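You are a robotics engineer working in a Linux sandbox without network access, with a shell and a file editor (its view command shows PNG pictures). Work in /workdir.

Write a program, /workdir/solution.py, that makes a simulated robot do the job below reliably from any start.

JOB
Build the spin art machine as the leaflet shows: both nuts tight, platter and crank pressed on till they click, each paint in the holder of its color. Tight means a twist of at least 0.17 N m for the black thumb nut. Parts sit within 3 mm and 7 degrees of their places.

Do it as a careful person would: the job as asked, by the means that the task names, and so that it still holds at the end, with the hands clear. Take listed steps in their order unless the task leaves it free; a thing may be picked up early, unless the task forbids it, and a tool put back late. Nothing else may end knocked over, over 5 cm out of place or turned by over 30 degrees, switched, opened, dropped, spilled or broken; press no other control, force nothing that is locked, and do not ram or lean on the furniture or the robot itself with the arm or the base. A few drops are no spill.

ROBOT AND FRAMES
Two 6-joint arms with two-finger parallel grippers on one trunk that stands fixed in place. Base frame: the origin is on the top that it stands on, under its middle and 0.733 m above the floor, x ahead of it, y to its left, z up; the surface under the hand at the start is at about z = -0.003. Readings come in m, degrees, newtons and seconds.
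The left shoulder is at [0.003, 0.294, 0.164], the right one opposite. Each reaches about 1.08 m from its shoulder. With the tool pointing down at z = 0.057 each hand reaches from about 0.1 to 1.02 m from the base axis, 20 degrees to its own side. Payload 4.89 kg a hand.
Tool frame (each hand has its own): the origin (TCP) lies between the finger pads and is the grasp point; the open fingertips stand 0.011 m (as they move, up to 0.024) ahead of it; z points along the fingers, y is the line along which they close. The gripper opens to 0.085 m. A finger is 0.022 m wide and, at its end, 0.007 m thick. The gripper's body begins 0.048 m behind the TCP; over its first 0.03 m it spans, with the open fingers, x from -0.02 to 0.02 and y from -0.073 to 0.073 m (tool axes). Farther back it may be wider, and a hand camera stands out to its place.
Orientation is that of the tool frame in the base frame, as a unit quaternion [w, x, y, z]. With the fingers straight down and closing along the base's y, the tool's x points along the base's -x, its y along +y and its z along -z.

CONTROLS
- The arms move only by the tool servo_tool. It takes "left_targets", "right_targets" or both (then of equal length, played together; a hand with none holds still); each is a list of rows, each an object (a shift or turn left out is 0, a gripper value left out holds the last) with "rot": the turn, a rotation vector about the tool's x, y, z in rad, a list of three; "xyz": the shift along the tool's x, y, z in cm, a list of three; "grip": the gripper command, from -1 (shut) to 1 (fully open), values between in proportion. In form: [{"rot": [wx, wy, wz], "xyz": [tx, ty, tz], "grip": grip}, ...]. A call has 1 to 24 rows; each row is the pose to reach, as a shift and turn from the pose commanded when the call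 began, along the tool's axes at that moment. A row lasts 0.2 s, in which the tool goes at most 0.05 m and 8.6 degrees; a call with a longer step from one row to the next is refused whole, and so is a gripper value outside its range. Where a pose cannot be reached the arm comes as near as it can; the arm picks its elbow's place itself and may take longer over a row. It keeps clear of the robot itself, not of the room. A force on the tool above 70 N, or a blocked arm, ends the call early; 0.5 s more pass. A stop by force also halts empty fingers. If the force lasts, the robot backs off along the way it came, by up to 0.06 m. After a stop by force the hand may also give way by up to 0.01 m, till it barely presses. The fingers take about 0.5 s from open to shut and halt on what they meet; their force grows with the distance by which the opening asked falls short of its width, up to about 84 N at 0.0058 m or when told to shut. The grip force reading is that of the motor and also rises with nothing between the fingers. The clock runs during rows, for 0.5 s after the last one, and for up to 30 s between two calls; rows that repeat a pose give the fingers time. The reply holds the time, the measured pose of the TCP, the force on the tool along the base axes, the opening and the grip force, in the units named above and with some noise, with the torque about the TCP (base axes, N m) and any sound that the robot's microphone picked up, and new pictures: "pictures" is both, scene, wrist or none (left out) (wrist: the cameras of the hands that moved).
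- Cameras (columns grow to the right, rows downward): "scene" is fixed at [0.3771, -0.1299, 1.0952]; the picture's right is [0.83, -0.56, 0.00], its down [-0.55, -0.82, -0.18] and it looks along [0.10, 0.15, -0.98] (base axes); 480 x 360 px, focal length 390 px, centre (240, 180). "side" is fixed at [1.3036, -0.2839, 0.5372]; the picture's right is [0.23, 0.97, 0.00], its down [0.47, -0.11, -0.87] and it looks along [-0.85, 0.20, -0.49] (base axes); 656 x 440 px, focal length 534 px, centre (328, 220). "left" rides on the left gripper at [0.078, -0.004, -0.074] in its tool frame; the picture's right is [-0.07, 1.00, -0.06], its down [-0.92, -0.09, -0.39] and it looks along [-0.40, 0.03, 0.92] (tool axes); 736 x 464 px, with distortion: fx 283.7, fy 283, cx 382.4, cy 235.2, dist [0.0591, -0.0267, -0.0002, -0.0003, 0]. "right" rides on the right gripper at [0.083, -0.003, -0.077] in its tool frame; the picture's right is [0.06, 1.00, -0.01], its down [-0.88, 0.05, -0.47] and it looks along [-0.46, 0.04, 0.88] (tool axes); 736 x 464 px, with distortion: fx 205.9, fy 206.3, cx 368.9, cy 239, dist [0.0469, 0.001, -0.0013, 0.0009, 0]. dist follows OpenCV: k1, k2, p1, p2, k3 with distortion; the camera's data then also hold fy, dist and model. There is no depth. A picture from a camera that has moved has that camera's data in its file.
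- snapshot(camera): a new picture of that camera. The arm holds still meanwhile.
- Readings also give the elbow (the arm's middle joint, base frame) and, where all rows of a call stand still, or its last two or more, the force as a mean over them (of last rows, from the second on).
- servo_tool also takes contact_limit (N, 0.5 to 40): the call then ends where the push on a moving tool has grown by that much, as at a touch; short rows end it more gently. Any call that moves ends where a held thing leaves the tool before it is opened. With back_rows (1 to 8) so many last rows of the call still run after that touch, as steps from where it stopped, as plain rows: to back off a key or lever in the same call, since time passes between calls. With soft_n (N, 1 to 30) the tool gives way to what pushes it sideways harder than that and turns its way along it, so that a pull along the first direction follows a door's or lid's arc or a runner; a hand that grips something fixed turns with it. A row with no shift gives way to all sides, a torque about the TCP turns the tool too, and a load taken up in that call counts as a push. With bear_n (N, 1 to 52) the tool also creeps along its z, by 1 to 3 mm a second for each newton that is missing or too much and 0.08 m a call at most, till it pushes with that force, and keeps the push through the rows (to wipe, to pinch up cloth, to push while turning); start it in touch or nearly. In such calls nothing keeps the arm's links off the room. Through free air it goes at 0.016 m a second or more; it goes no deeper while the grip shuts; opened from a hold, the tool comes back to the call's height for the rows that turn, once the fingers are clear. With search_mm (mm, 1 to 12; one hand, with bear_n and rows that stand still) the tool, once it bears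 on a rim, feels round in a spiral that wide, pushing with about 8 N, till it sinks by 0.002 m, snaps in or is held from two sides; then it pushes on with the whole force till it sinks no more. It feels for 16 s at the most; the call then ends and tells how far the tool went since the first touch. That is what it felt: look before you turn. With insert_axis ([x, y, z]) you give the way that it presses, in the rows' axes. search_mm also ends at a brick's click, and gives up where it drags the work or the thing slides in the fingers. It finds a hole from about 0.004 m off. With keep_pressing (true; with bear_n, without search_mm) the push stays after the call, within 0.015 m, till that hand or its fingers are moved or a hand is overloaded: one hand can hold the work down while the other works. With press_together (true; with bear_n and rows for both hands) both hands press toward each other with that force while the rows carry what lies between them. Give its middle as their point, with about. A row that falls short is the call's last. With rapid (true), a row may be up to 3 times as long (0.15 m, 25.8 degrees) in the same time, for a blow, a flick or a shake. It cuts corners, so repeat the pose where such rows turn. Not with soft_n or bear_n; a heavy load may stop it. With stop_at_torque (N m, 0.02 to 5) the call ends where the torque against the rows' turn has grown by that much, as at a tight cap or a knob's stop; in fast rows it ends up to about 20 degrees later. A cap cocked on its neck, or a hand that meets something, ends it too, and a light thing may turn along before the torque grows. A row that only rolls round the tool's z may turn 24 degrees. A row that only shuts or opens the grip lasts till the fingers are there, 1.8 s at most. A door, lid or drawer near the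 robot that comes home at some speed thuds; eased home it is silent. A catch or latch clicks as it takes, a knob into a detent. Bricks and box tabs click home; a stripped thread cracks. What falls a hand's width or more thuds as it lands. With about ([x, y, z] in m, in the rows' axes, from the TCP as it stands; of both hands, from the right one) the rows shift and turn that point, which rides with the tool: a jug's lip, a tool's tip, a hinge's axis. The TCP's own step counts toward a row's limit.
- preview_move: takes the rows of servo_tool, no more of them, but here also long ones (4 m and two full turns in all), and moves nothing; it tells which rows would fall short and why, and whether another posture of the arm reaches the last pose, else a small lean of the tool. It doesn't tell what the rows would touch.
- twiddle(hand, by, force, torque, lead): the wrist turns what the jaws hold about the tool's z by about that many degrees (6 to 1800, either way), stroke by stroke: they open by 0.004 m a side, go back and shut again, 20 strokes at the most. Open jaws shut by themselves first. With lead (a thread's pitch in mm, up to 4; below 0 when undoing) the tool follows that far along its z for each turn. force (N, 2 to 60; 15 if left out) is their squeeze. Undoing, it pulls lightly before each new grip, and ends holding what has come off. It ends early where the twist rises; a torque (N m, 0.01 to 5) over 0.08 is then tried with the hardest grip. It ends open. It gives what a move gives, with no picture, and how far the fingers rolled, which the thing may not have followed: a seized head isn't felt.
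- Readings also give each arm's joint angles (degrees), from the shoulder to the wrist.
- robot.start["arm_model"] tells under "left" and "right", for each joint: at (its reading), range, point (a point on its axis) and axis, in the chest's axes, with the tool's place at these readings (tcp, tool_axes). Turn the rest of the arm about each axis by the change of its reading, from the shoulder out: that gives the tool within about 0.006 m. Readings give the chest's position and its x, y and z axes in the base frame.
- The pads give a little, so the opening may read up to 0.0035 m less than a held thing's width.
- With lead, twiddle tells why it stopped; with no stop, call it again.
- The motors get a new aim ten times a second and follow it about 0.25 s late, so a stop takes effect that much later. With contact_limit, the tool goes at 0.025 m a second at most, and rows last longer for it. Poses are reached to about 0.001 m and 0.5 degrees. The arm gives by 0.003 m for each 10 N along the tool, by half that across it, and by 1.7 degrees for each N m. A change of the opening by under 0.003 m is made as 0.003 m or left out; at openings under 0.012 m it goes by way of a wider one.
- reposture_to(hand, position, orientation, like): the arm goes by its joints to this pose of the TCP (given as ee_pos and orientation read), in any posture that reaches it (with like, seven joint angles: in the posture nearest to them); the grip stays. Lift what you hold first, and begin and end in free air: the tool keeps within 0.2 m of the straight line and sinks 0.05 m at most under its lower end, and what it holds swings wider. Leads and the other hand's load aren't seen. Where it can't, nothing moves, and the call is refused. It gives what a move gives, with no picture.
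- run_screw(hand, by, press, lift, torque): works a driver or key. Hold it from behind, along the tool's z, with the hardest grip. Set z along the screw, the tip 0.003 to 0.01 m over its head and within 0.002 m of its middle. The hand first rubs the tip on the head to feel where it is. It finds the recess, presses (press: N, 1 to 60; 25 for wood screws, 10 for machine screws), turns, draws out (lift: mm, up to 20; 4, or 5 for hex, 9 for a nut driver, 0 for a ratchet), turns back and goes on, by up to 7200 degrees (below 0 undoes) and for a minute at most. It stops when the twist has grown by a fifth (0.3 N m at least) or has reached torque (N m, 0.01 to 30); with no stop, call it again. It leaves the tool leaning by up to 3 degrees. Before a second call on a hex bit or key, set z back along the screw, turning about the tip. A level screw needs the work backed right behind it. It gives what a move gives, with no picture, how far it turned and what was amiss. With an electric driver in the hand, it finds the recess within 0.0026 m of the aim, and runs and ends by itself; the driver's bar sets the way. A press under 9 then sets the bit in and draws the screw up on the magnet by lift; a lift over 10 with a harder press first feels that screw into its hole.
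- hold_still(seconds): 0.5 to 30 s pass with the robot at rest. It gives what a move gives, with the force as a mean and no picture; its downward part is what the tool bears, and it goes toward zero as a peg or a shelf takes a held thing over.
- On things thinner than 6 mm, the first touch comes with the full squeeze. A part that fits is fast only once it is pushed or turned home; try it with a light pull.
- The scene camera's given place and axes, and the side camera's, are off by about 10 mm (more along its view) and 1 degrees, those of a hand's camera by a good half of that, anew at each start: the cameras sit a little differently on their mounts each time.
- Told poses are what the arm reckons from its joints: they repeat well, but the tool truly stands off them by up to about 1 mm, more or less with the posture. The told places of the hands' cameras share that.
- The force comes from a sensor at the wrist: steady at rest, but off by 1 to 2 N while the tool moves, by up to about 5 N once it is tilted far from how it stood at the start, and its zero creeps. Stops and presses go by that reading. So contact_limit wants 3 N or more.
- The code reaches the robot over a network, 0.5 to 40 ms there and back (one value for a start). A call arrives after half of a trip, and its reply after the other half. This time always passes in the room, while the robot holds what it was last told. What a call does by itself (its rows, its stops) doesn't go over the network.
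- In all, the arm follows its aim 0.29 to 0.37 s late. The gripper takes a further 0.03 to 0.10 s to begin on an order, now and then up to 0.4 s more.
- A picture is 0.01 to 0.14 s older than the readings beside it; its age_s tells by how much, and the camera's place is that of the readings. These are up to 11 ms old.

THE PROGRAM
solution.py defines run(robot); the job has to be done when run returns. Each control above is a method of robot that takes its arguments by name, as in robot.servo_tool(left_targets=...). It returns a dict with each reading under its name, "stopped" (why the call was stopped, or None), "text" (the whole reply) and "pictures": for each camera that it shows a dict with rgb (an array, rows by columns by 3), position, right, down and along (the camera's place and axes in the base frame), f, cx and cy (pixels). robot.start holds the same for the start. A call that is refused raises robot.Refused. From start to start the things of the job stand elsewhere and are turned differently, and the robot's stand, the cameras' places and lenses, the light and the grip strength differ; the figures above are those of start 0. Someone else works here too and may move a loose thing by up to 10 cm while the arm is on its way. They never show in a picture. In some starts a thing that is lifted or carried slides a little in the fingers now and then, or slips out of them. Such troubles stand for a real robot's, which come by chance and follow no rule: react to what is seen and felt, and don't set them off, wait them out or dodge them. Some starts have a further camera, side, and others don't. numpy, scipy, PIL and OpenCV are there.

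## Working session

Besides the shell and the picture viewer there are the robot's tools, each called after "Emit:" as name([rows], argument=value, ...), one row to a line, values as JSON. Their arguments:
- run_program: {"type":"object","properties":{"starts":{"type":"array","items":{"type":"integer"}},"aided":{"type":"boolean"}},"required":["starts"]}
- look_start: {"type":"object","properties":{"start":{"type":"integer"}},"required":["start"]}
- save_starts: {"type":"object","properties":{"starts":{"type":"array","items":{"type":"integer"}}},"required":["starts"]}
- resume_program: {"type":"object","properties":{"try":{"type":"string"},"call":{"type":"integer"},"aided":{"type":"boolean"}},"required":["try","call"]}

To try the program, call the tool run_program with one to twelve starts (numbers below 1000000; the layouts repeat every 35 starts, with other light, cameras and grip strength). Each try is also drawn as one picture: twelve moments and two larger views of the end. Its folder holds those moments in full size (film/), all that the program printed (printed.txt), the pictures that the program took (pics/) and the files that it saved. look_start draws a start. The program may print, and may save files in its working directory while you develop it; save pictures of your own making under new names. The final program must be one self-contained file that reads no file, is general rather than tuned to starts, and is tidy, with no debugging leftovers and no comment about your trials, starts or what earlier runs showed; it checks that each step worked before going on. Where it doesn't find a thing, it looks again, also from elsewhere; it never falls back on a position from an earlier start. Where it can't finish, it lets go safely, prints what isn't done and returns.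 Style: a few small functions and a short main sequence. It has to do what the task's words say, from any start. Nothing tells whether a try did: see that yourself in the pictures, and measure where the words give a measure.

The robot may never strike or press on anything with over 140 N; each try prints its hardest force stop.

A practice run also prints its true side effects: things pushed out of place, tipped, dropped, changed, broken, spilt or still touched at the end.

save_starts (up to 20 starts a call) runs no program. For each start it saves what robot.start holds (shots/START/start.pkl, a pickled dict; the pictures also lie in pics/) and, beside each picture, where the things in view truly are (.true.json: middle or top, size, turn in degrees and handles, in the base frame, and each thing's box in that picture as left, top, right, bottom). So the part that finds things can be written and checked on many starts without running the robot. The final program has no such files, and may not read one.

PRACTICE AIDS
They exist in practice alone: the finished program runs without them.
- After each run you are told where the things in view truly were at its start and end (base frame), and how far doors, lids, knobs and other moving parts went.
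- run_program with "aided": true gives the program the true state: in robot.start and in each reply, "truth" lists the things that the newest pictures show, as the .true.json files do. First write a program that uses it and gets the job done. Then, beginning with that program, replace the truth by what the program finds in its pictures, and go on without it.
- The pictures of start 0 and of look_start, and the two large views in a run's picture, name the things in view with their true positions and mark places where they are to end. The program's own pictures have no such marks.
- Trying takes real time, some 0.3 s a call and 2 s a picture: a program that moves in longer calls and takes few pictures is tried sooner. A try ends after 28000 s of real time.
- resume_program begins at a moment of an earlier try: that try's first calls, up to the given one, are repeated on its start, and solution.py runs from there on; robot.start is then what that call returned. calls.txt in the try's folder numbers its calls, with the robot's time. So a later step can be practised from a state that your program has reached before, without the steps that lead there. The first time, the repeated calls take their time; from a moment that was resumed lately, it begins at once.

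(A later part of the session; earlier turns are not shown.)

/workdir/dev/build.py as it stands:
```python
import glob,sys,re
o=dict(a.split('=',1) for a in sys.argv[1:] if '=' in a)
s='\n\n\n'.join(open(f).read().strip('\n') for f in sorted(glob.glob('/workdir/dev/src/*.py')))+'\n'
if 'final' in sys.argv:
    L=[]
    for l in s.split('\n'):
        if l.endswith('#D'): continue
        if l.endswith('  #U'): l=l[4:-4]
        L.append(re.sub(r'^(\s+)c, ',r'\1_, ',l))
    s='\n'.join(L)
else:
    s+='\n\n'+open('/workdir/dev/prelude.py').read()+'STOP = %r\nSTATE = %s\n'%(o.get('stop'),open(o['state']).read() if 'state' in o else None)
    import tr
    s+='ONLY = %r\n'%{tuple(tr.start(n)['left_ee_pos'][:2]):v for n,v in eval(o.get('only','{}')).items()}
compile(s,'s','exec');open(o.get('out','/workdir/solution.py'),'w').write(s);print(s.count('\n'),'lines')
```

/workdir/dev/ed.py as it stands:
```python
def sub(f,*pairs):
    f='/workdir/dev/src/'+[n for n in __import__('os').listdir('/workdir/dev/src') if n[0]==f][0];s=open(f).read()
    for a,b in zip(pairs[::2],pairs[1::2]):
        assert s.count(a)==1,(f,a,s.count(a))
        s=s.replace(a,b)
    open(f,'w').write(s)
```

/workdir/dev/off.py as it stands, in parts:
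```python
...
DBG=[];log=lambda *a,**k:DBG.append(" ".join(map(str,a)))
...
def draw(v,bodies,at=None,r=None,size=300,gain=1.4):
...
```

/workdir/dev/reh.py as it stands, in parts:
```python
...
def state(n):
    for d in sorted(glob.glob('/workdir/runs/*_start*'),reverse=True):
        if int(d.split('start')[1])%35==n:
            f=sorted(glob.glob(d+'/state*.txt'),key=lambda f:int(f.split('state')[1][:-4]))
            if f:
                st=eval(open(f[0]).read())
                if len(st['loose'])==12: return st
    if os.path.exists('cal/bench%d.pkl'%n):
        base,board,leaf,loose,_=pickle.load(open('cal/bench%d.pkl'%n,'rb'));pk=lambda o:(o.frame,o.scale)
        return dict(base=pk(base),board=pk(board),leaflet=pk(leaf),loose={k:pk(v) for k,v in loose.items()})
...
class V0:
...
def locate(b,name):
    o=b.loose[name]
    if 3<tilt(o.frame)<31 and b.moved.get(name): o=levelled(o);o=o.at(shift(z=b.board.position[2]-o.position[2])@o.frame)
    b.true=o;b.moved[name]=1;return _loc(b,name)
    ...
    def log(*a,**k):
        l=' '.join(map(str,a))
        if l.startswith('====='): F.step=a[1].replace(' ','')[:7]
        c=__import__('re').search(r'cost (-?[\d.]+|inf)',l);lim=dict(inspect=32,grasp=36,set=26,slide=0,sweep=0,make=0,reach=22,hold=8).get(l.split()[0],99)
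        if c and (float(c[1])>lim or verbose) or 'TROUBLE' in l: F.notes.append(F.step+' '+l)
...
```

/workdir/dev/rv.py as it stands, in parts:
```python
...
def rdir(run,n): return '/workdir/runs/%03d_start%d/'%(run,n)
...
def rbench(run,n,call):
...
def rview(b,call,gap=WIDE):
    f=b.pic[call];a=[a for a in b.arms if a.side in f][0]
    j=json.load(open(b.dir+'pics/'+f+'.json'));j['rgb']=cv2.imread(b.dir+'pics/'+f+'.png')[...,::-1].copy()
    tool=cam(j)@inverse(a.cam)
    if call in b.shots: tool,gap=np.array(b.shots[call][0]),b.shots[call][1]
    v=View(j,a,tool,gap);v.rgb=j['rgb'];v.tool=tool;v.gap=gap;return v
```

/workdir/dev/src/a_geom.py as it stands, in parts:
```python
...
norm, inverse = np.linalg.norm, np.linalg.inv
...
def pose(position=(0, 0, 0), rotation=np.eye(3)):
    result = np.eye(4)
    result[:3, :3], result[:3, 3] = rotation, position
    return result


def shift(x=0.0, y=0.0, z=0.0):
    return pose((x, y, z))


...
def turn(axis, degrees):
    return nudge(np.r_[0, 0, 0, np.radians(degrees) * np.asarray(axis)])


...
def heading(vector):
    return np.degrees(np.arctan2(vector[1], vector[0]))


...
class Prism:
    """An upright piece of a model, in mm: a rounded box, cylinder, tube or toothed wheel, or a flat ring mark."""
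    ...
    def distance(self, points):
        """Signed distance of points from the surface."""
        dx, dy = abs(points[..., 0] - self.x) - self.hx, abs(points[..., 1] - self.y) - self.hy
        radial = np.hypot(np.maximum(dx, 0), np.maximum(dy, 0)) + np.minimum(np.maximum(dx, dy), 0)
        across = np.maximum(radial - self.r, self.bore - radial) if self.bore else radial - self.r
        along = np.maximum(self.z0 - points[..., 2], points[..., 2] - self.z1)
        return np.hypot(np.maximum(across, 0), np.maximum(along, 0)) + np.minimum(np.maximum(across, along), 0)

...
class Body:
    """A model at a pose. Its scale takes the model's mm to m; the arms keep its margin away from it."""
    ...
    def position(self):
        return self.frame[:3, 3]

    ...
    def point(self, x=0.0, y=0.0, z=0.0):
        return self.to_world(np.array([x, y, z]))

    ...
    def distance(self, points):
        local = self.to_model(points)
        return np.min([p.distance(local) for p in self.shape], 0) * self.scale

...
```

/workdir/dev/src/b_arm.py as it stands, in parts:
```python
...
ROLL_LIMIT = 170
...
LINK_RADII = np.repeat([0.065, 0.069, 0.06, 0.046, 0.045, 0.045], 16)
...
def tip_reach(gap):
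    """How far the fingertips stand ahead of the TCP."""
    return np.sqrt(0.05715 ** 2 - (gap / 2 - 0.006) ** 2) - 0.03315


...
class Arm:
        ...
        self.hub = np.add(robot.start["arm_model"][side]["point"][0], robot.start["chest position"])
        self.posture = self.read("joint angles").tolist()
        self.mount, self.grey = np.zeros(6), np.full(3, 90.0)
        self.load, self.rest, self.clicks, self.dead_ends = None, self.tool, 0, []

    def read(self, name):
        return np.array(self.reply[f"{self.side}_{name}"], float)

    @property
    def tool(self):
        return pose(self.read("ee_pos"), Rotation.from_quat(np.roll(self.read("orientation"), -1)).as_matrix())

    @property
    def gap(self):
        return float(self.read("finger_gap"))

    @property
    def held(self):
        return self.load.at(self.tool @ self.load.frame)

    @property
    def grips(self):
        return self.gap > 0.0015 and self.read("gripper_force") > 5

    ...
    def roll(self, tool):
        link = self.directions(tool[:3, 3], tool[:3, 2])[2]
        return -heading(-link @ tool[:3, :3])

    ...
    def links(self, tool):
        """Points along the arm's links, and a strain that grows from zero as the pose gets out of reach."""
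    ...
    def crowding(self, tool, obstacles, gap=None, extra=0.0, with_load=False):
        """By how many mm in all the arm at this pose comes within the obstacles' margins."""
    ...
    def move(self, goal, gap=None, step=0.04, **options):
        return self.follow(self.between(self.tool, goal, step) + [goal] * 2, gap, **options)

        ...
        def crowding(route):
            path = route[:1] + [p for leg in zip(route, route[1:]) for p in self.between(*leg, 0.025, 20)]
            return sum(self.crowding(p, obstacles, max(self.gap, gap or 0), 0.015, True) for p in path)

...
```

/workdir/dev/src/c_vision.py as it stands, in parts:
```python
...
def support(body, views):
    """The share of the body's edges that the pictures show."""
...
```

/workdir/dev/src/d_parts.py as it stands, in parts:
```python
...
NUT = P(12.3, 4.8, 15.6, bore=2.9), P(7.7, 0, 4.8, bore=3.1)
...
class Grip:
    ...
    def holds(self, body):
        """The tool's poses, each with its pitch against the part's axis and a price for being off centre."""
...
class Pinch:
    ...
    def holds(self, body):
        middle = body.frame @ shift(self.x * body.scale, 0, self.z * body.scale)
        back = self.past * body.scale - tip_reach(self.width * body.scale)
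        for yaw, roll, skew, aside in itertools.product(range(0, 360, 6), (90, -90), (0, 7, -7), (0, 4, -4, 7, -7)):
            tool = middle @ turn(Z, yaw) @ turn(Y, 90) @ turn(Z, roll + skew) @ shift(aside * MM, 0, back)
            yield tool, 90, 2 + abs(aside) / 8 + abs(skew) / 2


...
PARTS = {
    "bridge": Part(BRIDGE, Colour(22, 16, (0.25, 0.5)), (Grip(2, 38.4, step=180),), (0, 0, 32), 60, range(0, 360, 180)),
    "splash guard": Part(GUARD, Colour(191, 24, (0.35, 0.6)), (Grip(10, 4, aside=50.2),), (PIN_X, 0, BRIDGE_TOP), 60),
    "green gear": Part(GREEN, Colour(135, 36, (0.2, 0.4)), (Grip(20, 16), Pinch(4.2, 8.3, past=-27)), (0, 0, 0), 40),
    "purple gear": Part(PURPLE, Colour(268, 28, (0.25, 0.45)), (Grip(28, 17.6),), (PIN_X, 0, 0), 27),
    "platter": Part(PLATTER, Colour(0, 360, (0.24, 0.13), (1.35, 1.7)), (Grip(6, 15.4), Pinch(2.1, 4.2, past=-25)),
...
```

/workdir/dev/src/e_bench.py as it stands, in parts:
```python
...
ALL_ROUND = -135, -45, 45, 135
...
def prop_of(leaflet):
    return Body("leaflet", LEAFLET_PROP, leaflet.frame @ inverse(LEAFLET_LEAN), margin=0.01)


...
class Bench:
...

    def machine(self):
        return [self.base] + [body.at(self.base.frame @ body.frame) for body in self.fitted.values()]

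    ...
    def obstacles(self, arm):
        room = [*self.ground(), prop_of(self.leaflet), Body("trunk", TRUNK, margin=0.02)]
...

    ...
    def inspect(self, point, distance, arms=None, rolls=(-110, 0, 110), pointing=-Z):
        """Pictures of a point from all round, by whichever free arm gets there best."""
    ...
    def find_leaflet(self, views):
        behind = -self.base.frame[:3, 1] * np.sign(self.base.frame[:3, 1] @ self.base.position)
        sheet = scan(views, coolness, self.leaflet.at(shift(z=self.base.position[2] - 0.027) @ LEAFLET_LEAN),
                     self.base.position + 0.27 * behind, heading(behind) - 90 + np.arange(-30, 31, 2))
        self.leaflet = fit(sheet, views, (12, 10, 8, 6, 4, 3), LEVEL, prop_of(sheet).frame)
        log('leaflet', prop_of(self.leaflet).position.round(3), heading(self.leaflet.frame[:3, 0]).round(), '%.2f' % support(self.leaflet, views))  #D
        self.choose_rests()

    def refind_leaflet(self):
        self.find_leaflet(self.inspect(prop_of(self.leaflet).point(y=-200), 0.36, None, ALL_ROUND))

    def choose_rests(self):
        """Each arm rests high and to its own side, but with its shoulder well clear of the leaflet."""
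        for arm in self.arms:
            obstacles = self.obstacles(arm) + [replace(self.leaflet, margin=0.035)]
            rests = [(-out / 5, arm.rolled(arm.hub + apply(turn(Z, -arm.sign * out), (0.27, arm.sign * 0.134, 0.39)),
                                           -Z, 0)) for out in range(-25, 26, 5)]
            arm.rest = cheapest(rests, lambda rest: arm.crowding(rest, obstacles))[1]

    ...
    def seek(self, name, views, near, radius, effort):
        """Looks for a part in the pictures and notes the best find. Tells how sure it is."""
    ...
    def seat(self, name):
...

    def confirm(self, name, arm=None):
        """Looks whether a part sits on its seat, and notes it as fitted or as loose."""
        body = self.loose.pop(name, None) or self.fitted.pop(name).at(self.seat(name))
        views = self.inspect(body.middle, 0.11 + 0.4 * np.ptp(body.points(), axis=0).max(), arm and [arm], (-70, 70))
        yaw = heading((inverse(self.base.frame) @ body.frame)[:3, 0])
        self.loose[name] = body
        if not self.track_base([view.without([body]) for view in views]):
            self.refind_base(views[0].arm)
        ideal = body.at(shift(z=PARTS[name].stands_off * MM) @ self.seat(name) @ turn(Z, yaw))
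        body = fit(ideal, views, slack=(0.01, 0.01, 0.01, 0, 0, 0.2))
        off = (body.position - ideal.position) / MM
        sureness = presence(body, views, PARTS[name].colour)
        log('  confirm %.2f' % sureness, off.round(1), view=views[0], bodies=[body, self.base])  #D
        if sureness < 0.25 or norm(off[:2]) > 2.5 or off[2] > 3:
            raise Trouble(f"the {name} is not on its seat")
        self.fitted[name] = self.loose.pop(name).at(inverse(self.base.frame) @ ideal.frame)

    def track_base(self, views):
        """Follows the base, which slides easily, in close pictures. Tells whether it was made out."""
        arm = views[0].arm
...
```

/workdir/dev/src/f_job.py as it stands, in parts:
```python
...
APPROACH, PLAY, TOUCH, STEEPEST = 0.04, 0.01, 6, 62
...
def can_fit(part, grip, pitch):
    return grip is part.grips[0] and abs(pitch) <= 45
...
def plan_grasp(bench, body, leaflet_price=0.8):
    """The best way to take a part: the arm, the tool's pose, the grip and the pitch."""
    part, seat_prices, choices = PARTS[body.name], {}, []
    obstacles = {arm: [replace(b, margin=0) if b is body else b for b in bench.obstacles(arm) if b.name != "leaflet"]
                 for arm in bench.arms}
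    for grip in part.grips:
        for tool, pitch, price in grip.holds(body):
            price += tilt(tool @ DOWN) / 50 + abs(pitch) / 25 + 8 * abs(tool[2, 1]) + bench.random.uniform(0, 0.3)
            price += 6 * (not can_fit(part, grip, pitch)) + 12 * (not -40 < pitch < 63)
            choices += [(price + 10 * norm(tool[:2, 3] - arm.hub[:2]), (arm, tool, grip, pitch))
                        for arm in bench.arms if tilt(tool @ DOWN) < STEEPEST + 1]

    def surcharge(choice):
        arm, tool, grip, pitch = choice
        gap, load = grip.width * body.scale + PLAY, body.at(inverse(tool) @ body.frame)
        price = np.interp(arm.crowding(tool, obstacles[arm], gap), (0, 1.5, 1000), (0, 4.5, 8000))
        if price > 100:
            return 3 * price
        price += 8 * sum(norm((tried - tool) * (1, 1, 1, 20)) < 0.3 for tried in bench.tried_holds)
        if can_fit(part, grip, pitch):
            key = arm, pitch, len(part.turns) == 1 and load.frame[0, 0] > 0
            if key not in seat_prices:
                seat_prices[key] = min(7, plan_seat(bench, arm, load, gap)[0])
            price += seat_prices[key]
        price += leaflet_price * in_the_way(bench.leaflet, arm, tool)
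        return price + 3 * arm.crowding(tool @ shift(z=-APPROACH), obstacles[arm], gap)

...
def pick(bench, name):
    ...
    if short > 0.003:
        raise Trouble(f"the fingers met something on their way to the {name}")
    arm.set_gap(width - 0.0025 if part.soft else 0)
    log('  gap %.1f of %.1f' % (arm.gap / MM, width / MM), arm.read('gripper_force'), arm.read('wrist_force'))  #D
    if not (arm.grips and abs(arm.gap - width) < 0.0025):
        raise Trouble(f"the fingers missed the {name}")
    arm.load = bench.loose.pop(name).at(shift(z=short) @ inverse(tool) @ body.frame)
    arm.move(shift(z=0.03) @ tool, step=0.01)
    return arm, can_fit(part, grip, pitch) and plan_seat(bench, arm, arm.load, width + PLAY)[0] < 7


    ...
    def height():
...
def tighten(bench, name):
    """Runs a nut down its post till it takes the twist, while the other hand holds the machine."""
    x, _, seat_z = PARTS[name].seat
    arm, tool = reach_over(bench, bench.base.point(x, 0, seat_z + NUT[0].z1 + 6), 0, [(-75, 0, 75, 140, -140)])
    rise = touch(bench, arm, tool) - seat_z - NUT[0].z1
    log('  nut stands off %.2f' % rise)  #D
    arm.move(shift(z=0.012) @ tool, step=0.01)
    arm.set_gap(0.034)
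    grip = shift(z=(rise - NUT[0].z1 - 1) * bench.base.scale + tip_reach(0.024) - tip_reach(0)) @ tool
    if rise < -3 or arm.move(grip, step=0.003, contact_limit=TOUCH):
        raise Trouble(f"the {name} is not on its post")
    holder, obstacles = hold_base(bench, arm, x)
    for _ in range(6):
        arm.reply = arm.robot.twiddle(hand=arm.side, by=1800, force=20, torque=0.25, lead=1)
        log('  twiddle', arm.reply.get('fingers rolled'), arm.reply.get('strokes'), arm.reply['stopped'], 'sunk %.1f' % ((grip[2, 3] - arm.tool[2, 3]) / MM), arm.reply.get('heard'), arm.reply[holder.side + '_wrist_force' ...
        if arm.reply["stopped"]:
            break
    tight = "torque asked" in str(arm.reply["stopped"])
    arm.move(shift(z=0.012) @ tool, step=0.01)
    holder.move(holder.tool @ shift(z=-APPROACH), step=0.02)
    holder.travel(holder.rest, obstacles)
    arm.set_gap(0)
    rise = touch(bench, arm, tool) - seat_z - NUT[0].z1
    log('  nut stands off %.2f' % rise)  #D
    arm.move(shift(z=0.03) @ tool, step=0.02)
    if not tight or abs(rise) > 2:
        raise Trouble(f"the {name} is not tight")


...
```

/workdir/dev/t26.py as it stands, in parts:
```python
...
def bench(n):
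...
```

View /workdir/runs/015_start61/film/07_956s.png

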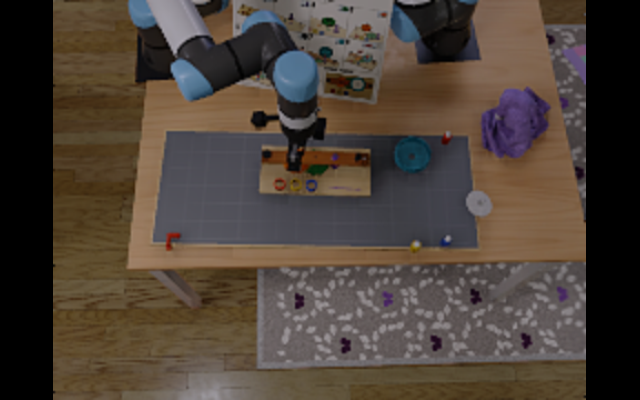

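```bash
cd /workdir/dev; cat > t30.py <<'E'
from rv import *
for run,n,call,at,yaw,up in (15,60,354,(.666,-.22,.011),80,.02),(15,64,350,(.493,.278,.008),161,.02):
    B=rbench(run,n,call);a=B.arms[1];k=max(c for c in B.shots if c<call);t=np.array(B.shots[k][0])@shift(z=.04)
    load=inverse(t)@B.loose['crank'].frame;T=pose(at)@shift(z=up)@turn(Z,yaw)@inverse(load);L,s=a.links(T)
    print(n,T[:3,2:].round(3).T,'roll',a.roll(T),'board',B.board.position[2].round(3));print(L[15::16].round(3))
    for b in B.obstacles(a):
        d=(b.distance(L)-LINK_RADII).reshape(6,16)
        if d.min()<.04: print('  ',b.name,(d.min(1)*1e3).round(),d.argmin(1))
B=rbench(15,61,417);a=B.arms[1];T=np.array(B.shots[417][0]);print(T[:3,2:].T.round(2),a.roll(T));
for z in 0,.05,.1,.15,.2:
    L,s=a.links(shift(z=z)@T);print(z,s,L[[15,31,47,63]].round(2).tolist(),a.crowding(shift(z=z)@T,B.obstacles(a)))
E
python t30.py; python - <<'E'
import cv2,numpy as np,glob
f=glob.glob('/workdir/runs/015_start61/pics/000_s*.png');ims=[cv2.imread(x) for x in f]
g=sorted(glob.glob('/workdir/runs/015_start61/pics/*right.png'))[1:3];ims+=[cv2.imread(x) for x in g][:3-len(ims)]
cv2.imwrite('/workdir/dev/v.png',np.hstack([cv2.resize(i,(int(i.shape[1]*360/i.shape[0]),360)) for i in ims]))
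E
```

```text
60 [[ 0.884 -0.176 -0.433]
 [ 0.651 -0.183  0.061]] roll -166.20220115924712 board 0.011
[[ 0.006 -0.271  0.164]
 [ 0.302 -0.19   0.459]
 [ 0.348 -0.316  0.459]
 [ 0.437 -0.283  0.079]
 [ 0.392 -0.157  0.079]
 [ 0.438 -0.14   0.166]]
   work board [365. 348. 400.  23.  24.  39.] [ 0  7 15 15  0  0]
   table [100.  96. 400.  34.  35.  35.] [ 0  0  0 15  0  0]
   platter [390. 361. 391.  25.  26.  95.] [ 0  7 15 15  0  0]
64 [[-0.09  -0.551 -0.83 ]
 [ 0.468  0.316  0.056]] roll 167.3663002933415 board 0.008
[[-0.071 -0.331  0.164]
 [ 0.179 -0.008  0.286]
 [ 0.289 -0.084  0.286]
 [ 0.553  0.303  0.309]
 [ 0.442  0.378  0.309]
 [ 0.49   0.449  0.257]]
   leaflet [217.  -5.  27.  70. 263. 263.] [10 11  0  0 15  0]
   leaflet [205. -53. -37.  73. 232. 232.] [ 4 14  0  0 15  0]
[[-0.32  0.56 -0.77]
 [ 0.21 -0.56  0.11]] -110.06704670465881
0 0 [[0.21, -0.37, 0.16], [0.17, -0.32, 0.58], [0.04, -0.36, 0.58], [0.13, -0.66, 0.36]] 0.0
0.05 0 [[0.21, -0.37, 0.16], [0.16, -0.29, 0.58], [0.03, -0.33, 0.58], [0.13, -0.66, 0.41]] 0.0
0.1 0 [[0.21, -0.37, 0.16], [0.15, -0.27, 0.57], [0.03, -0.31, 0.57], [0.13, -0.66, 0.46]] 0.0
0.15 0 [[0.21, -0.37, 0.16], [0.15, -0.25, 0.57], [0.02, -0.29, 0.57], [0.13, -0.66, 0.51]] 0.0
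0.2 0 [[0.21, -0.37, 0.16], [0.15, -0.25, 0.57], [0.02, -0.29, 0.57], [0.13, -0.66, 0.56]] 0.0
```

View /workdir/dev/v.png

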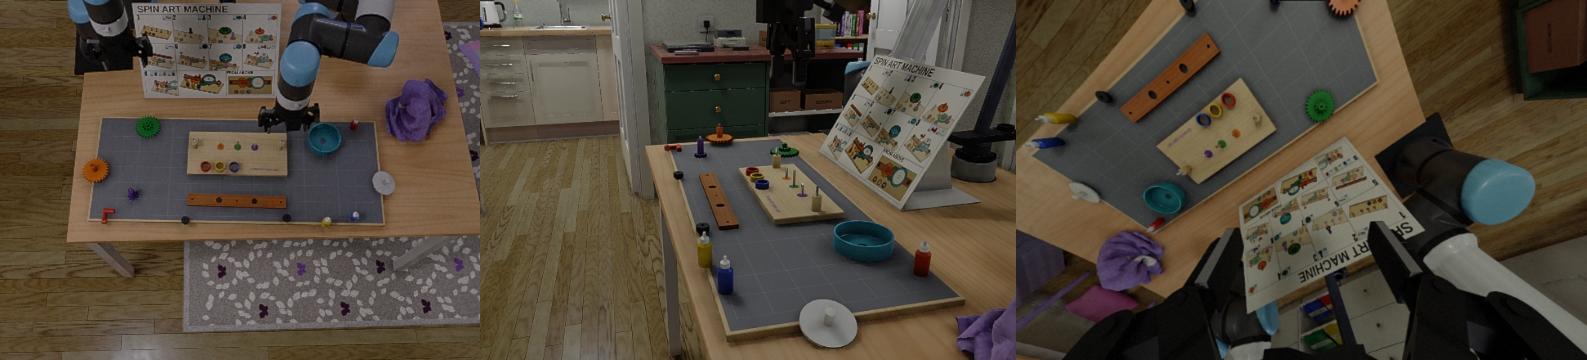

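```bash
cd /workdir/dev; python - <<'E'
from ed import sub
sub('b','''(abs(self.roll(tool)) - ROLL_LIMIT) / 100)
''','''(abs(self.roll(tool)) - ROLL_LIMIT) / 100,
                     (-self.sign * heading(ahead) - 50) / 200)
''',
'''        starts = [0 * offset, 1.03 * offset, elbow + offset, elbow, end, end + offset]
        ends = [1.18 * offset, elbow + offset, elbow, end, end + offset, wrist]
''','''        starts = [0 * offset, 1.03 * offset, elbow + offset, elbow, end - 0.2 * offset, end + offset - 0.035 * link]
        ends = [1.18 * offset, elbow + offset, elbow, end + 0.07 * (end - elbow), end + offset, wrist]
''','Prism(43, -280, -67)','Prism(43, -300, -67)','Prism(70, z, z + 280, x, y)','Prism(70, z, z + 300, x, y)')
sub('e','''        heights = np.arange(0, 0.08, 0.005) if self.base.distance(spot) < 0.005 else np.array([-0.012, -0.006, 0])
''','''        over_base = self.base.distance(np.r_[spot[:2], level]) < 0.005
        heights = np.arange(0, 0.08, 0.005) if over_base else np.array([-0.012, -0.006, 0])
''')
sub('d','55, stands_off=8.7','55, stands_off=7.0')
sub('f','''    home = min(part.stands_off + 6, free - 1.5)
''','','''        if height() < home:
''','''        if height() < min(part.stands_off + (2.3 if attempt < 2 else 6), free - 1.5):
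''')
E
cat > t31.py <<'E'
from rv import *
B=rbench(15,67,452);print([l[:130] for l in open(rdir(15,67)+'log.txt') if 'leaflet' in l and ' T ' not in l])
home=B.leaflet
for L in home,home.at(shift(.033,.031)@home.frame):
  B.leaflet=L;B.choose_rests()
  for name in 'crank','platter':
    body=B.loose[name].at(B.seat(name));g=PARTS[name].grips[0]
    for a in B.arms:
        ob=[b for b in B.obstacles(a) if b.name!=name]
        R=sorted([(sum(a.crowding(shift(z=z)@t,ob,.027) for z in(0,.06)),p,t) for t,p,_ in g.holds(body) if abs(p)<=45],key=lambda r:r[0]+abs(r[1])/100)
        for c,p,t in R[:1]: print(name,a.side,round(c,1),p,{b.name+str(len(b.shape)):round(v) for b in ob if (v:=a.crowding(t,[b],.027))>0})
E
python t31.py; grep -E "grasp crank|set down crank" ../runs/015_start67/log.txt | cut -c1-150 | sed -n 8,14p
```

```text
['  20   25 leaflet [ 0.178 -0.016 -0.006] 92.0 0.31\n', '  89  127 leaflet [ 0.176 -0.014 -0.005] 92.0 0.54\n', '  89  127 board [0.477  0.008  0.0051] 91.6 leaflet [ 0.176 -0.014] 92.0\n', ' 284  713 slide leaflet left cost 15.2 [ 0.   0.2 -1.   0.3] by [ 0.01 -0.02  0.  ] 6\n', ' 302  760 leaflet [ 0.194 -0.036 -0.007] 98.0 0.49\n', ' 408 1140 slide leaflet left cost 15.2 [ 0.   0.2 -1.   0.3] by [0.012 0.05  0.003] 6\n', ' 426 1185 leaflet [ 0.329 -0.1   -0.007] 83.0 0.15\n']
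crank left 0.0 0 {}
crank right 0.0 0 {}
platter left 0.0 0 {}
platter right 0.0 0 {}
crank left 0.0 0 {}
crank right 0.0 0 {}
platter left 0.0 0 {}
platter right 0.0 0 {}
 478 1296 set down crank [0.49  0.278 0.005] cost -9.1 tilt 0 tooltilt 0
 489 1312 grasp crank at [0.4912 0.2782 0.005 ] tilt 0 left cost 10.8 pitch 0 tooltilt 0 gripz 15 crowd 0.0 leaf 0
 494 1323 set down crank [0.44  0.281 0.005] cost -9.2 tilt 0 tooltilt 0
 505 1340 grasp crank at [0.4396 0.2806 0.0049] tilt 0 left cost 10.3 pitch 0 tooltilt 0 gripz 10 crowd 0.0 leaf 0
 510 1350 set down crank [0.555 0.247 0.005] cost -9.1 tilt 0 tooltilt 0
 523 1370 grasp crank at [0.555  0.247  0.0048] tilt 0 left cost 11.6 pitch 0 tooltilt 0 gripz 10 crowd 0.0 leaf 0
 529 1386 set down crank [0.456 0.28  0.005] cost -9.2 tilt 0 tooltilt 0
```

```bash
cd /workdir/runs; for d in 015_*; do echo -n "$d: "; grep -E "twiddle" $d/log.txt | sed -E 's/.*twiddle ([0-9.]+) ([0-9]+) (.{4}).*sunk ([-0-9.]+).*/\1\/\2 \4;/; s/\.0\//\//' | tr '\n' ' '; echo; done; grep -v " T " 015_start54/log.txt | awk '$1>=285 && $1<=296' | cut -c1-160; cat 015_start54/calls.txt | sed -n 296,298p
```

```text
015_start52: 1130/7 0.5; 900/6 0.7; 133/3 0.3; 1130/7 1.9; 900/6 3.1; 133/3 3.3; 
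015_start53: 1130/7 2.3; 900/6 3.4; 37/2 3.0; 1130/7 1.6; 900/6 2.0; 37/2 1.0; 
015_start54: 1130/7 1.6; 1080/7 2.6; 106/3 2.3; 1130/7 0.4; 1080/7 -0.8; 130/2 -3.7; 0/2 -0.6; 
015_start55: 1130/7 1.6; 900/6 2.9; 575/6 3.8; 1130/7 1.0; 900/6 1.8; 587/6 2.9; 
015_start56: 1130/7 1.1; 900/6 2.5; 203/4 2.1; 1130/7 1.7; 900/6 1.5; 203/4 1.1; 
015_start59: 1130/7 0.4; 900/6 0.8; 102/3 0.5; 1130/7 0.9; 900/6 1.4; 107/3 0.9; 
015_start60: 1130/7 1.5; 900/6 2.5; 305/4 3.1; 1130/7 1.3; 900/6 2.0; 305/4 1.1; 
015_start61: 1130/7 0.6; 851/7 1.3; 
015_start62: 1130/7 0.8; 900/6 1.8; 386/5 1.3; 1130/7 0.7; 900/6 1.2; 386/5 0.7; 
015_start63: 1130/7 1.8; 900/6 3.1; 483/5 3.4; 1130/7 1.6; 900/6 1.9; 560/6 2.4; 
015_start64: 1130/7 0.7; 900/6 2.3; 79/3 1.4; 1130/7 0.3; 900/6 0.2; 61/3 -0.6; 
015_start67: 1130/7 0.7; 900/6 1.6; 406/5 0.4; 1130/7 0.7; 900/6 1.7; 406/5 1.1; 
 285  660   base moved [ 0.7 -1.3 -0.3] 0.29 deg sup 0.77 [o044]
 287  665   nut stands off 7.19
 290  670 hold left cost -0.9 tilt 14
 295  682   holds with [-2.4  2.7 11.9]
 296  745   twiddle 1130.0 7 None sunk 0.4 None [-1.4, 1.1, 11.2]
296 745.2 s twiddle
297 813.4 s twiddle
298 839.1 s twiddle
```

```bash
cd /workdir/dev; python - <<'E'
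from ed import sub
sub('f','''    grip = shift(z=(rise - NUT[0].z1 - 1) * bench.base.scale + tip_reach(0.024) - tip_reach(0)) @ tool
''','''    grip = shift(z=-NUT[0].z1 * bench.base.scale) @ tool
''',
'''        if arm.reply["stopped"]:
            break
    tight''','''        if arm.reply["stopped"]:
            break
        arm.move(shift(z=grip[2, 3] - arm.tool[2, 3]) @ arm.tool)
    tight''',
'''            price += 6 * (not can_fit(part, grip, pitch)) + 12''','''            price += (bench.regrip_price - 1) * (not can_fit(part, grip, pitch)) + 12''',
'''min(7, plan_seat''','''min(bench.regrip_price, plan_seat''',
'''width + PLAY)[0] < 7''','''width + PLAY)[0] < bench.regrip_price''')
sub('e','''        self.choose_rests()

    def refind_leaflet(self):
        self.find_leaflet(self.inspect(prop_of(self.leaflet).point(y=-200), 0.36, None, ALL_ROUND))
''','''        self.choose_rests()

    def refind_leaflet(self):
        expected, views = self.leaflet, self.inspect(prop_of(self.leaflet).point(y=-200), 0.36, None, ALL_ROUND)
        with suppress(Trouble):
            self.find_leaflet(views)
        log('  expected', prop_of(expected).position.round(3), '%.2f' % support(expected, views), view=views[1], bodies=[expected])  #D
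        if support(self.leaflet, views) < 0.3:
            self.leaflet = expected
            self.choose_rests()
''',
'''    def machine(self):''','''    @property
    def regrip_price(self):
        """The price of setting a part down to take it anew. It grows with the holds that have been tried on it."""
        return 7 * max(1, len(self.tried_holds) - 2)

    def machine(self):''',
'''ideal.frame)

    def track''','''ideal.frame)
        self.tried_holds = []

    def track''')
s=open('reh.py').read().replace("if len(st['loose'])==12: return st","if len(st['loose'])>=11: return st").replace("o=b.loose[name]\n","o=b.loose.get(name) or Body(name,PARTS[name].shape,pose(b.board.point(300,0)),b.base.scale);b.loose[name]=o\n");open('reh.py','w').write(s)
E
cat > t32.py <<'E'
from rv import *
B=rbench(15,61,303);B.base=B.base.at(np.array(B.shots[310][3]));V=[rview(B,c) for c in B.pic if 303<c<=310];del B.loose['second nut']
print(B.seek('second nut',V,np.array([.489,.119,.077]),.15,1),DBG)
cv2.imwrite('v.png',np.hstack([draw(v,[B.loose['second nut']] if 'second nut' in B.loose else [],np.array([.489,.11,.078]),.035) for v in V])[...,::-1])
E
python t32.py; bash rh "[25,29,32,2,22,4]"
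```

```text
0.5366579560711684 ['   up 0.32 any 0.54 t90', '  seek second nut [0.488 0.102] 0.54 (array([0.4882, 0.1022, 0.0776]), 90)']
## 25 The spin art machine is built. 1087 s robot, 35 cpu
   splashg l pick {leaflet: (5, 1)}
   splashg l set_gap<pick {leaflet: (5, 1)}
## 32 The spin art machine is built. 1242 s robot, 80 cpu
   orangeg r travel<pick {leaflet: (2, 1)}
   orangeg r travel<hover<insert {leaflet: (2, 1)}
   firstnu r travel<pick {leaflet: (2, 1)}
   firstnu r travel<hover<insert {leaflet: (4, 1)}
   crank grasp crank at [ 0.628 -0.3014 0.0128] tilt 89 right cost 37.2 pitch 62 tooltilt 27 gripz 10 crowd 0.0 leaf 26
   crank make room cost 9.5
   crank slide leaflet left cost 15.0 [ 0. 0.2 -1. 0.3] by [0.03 0.03 0. ] 0
   bluepai slide leaflet right cost 15.2 [ 0. -0.2 -1. 0.3] by [-0.03 -0.03 0. ] 0
   bluepai r travel<inspect<refind_leaflet<slide_leaflet<restore_leaflet {leaflet: (4, 1)}
## 22 The spin art machine is built. 1127 s robot, 62 cpu
   platter l pick {leaflet: (3, 1)}
   platter l set_gap<pick {leaflet: (3, 1)}
   redpain l pick {leaflet: (3, 1)}
   redpain l set_gap<pick {leaflet: (3, 1)}
   yellowp l travel<pick {leaflet: (-10, 1)}
   yellowp l pick {leaflet: (2, 1)}
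   yellowp l set_gap<pick {leaflet: (2, 1)}
   yellowp l travel<hover<insert {leaflet: (-5, 1)}
## 29 The spin art machine is built. 1023 s robot, 39 cpu
## 2 The spin art machine is built. 1149 s robot, 37 cpu
## 4 The spin art machine is built. 1112 s robot, 38 cpu
```

View /workdir/dev/v.png

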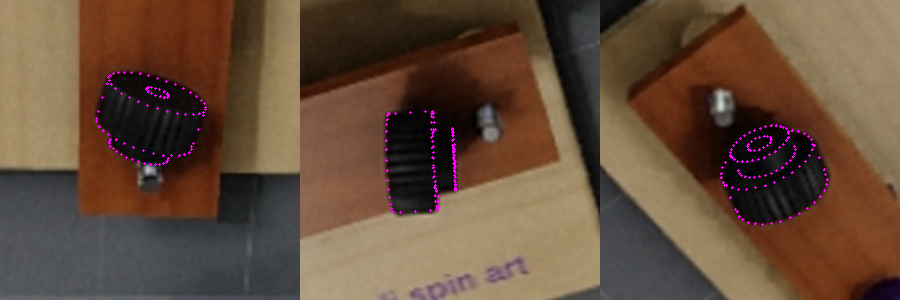

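```bash
cd /workdir/dev; python build.py
```

```text
1650 lines
```

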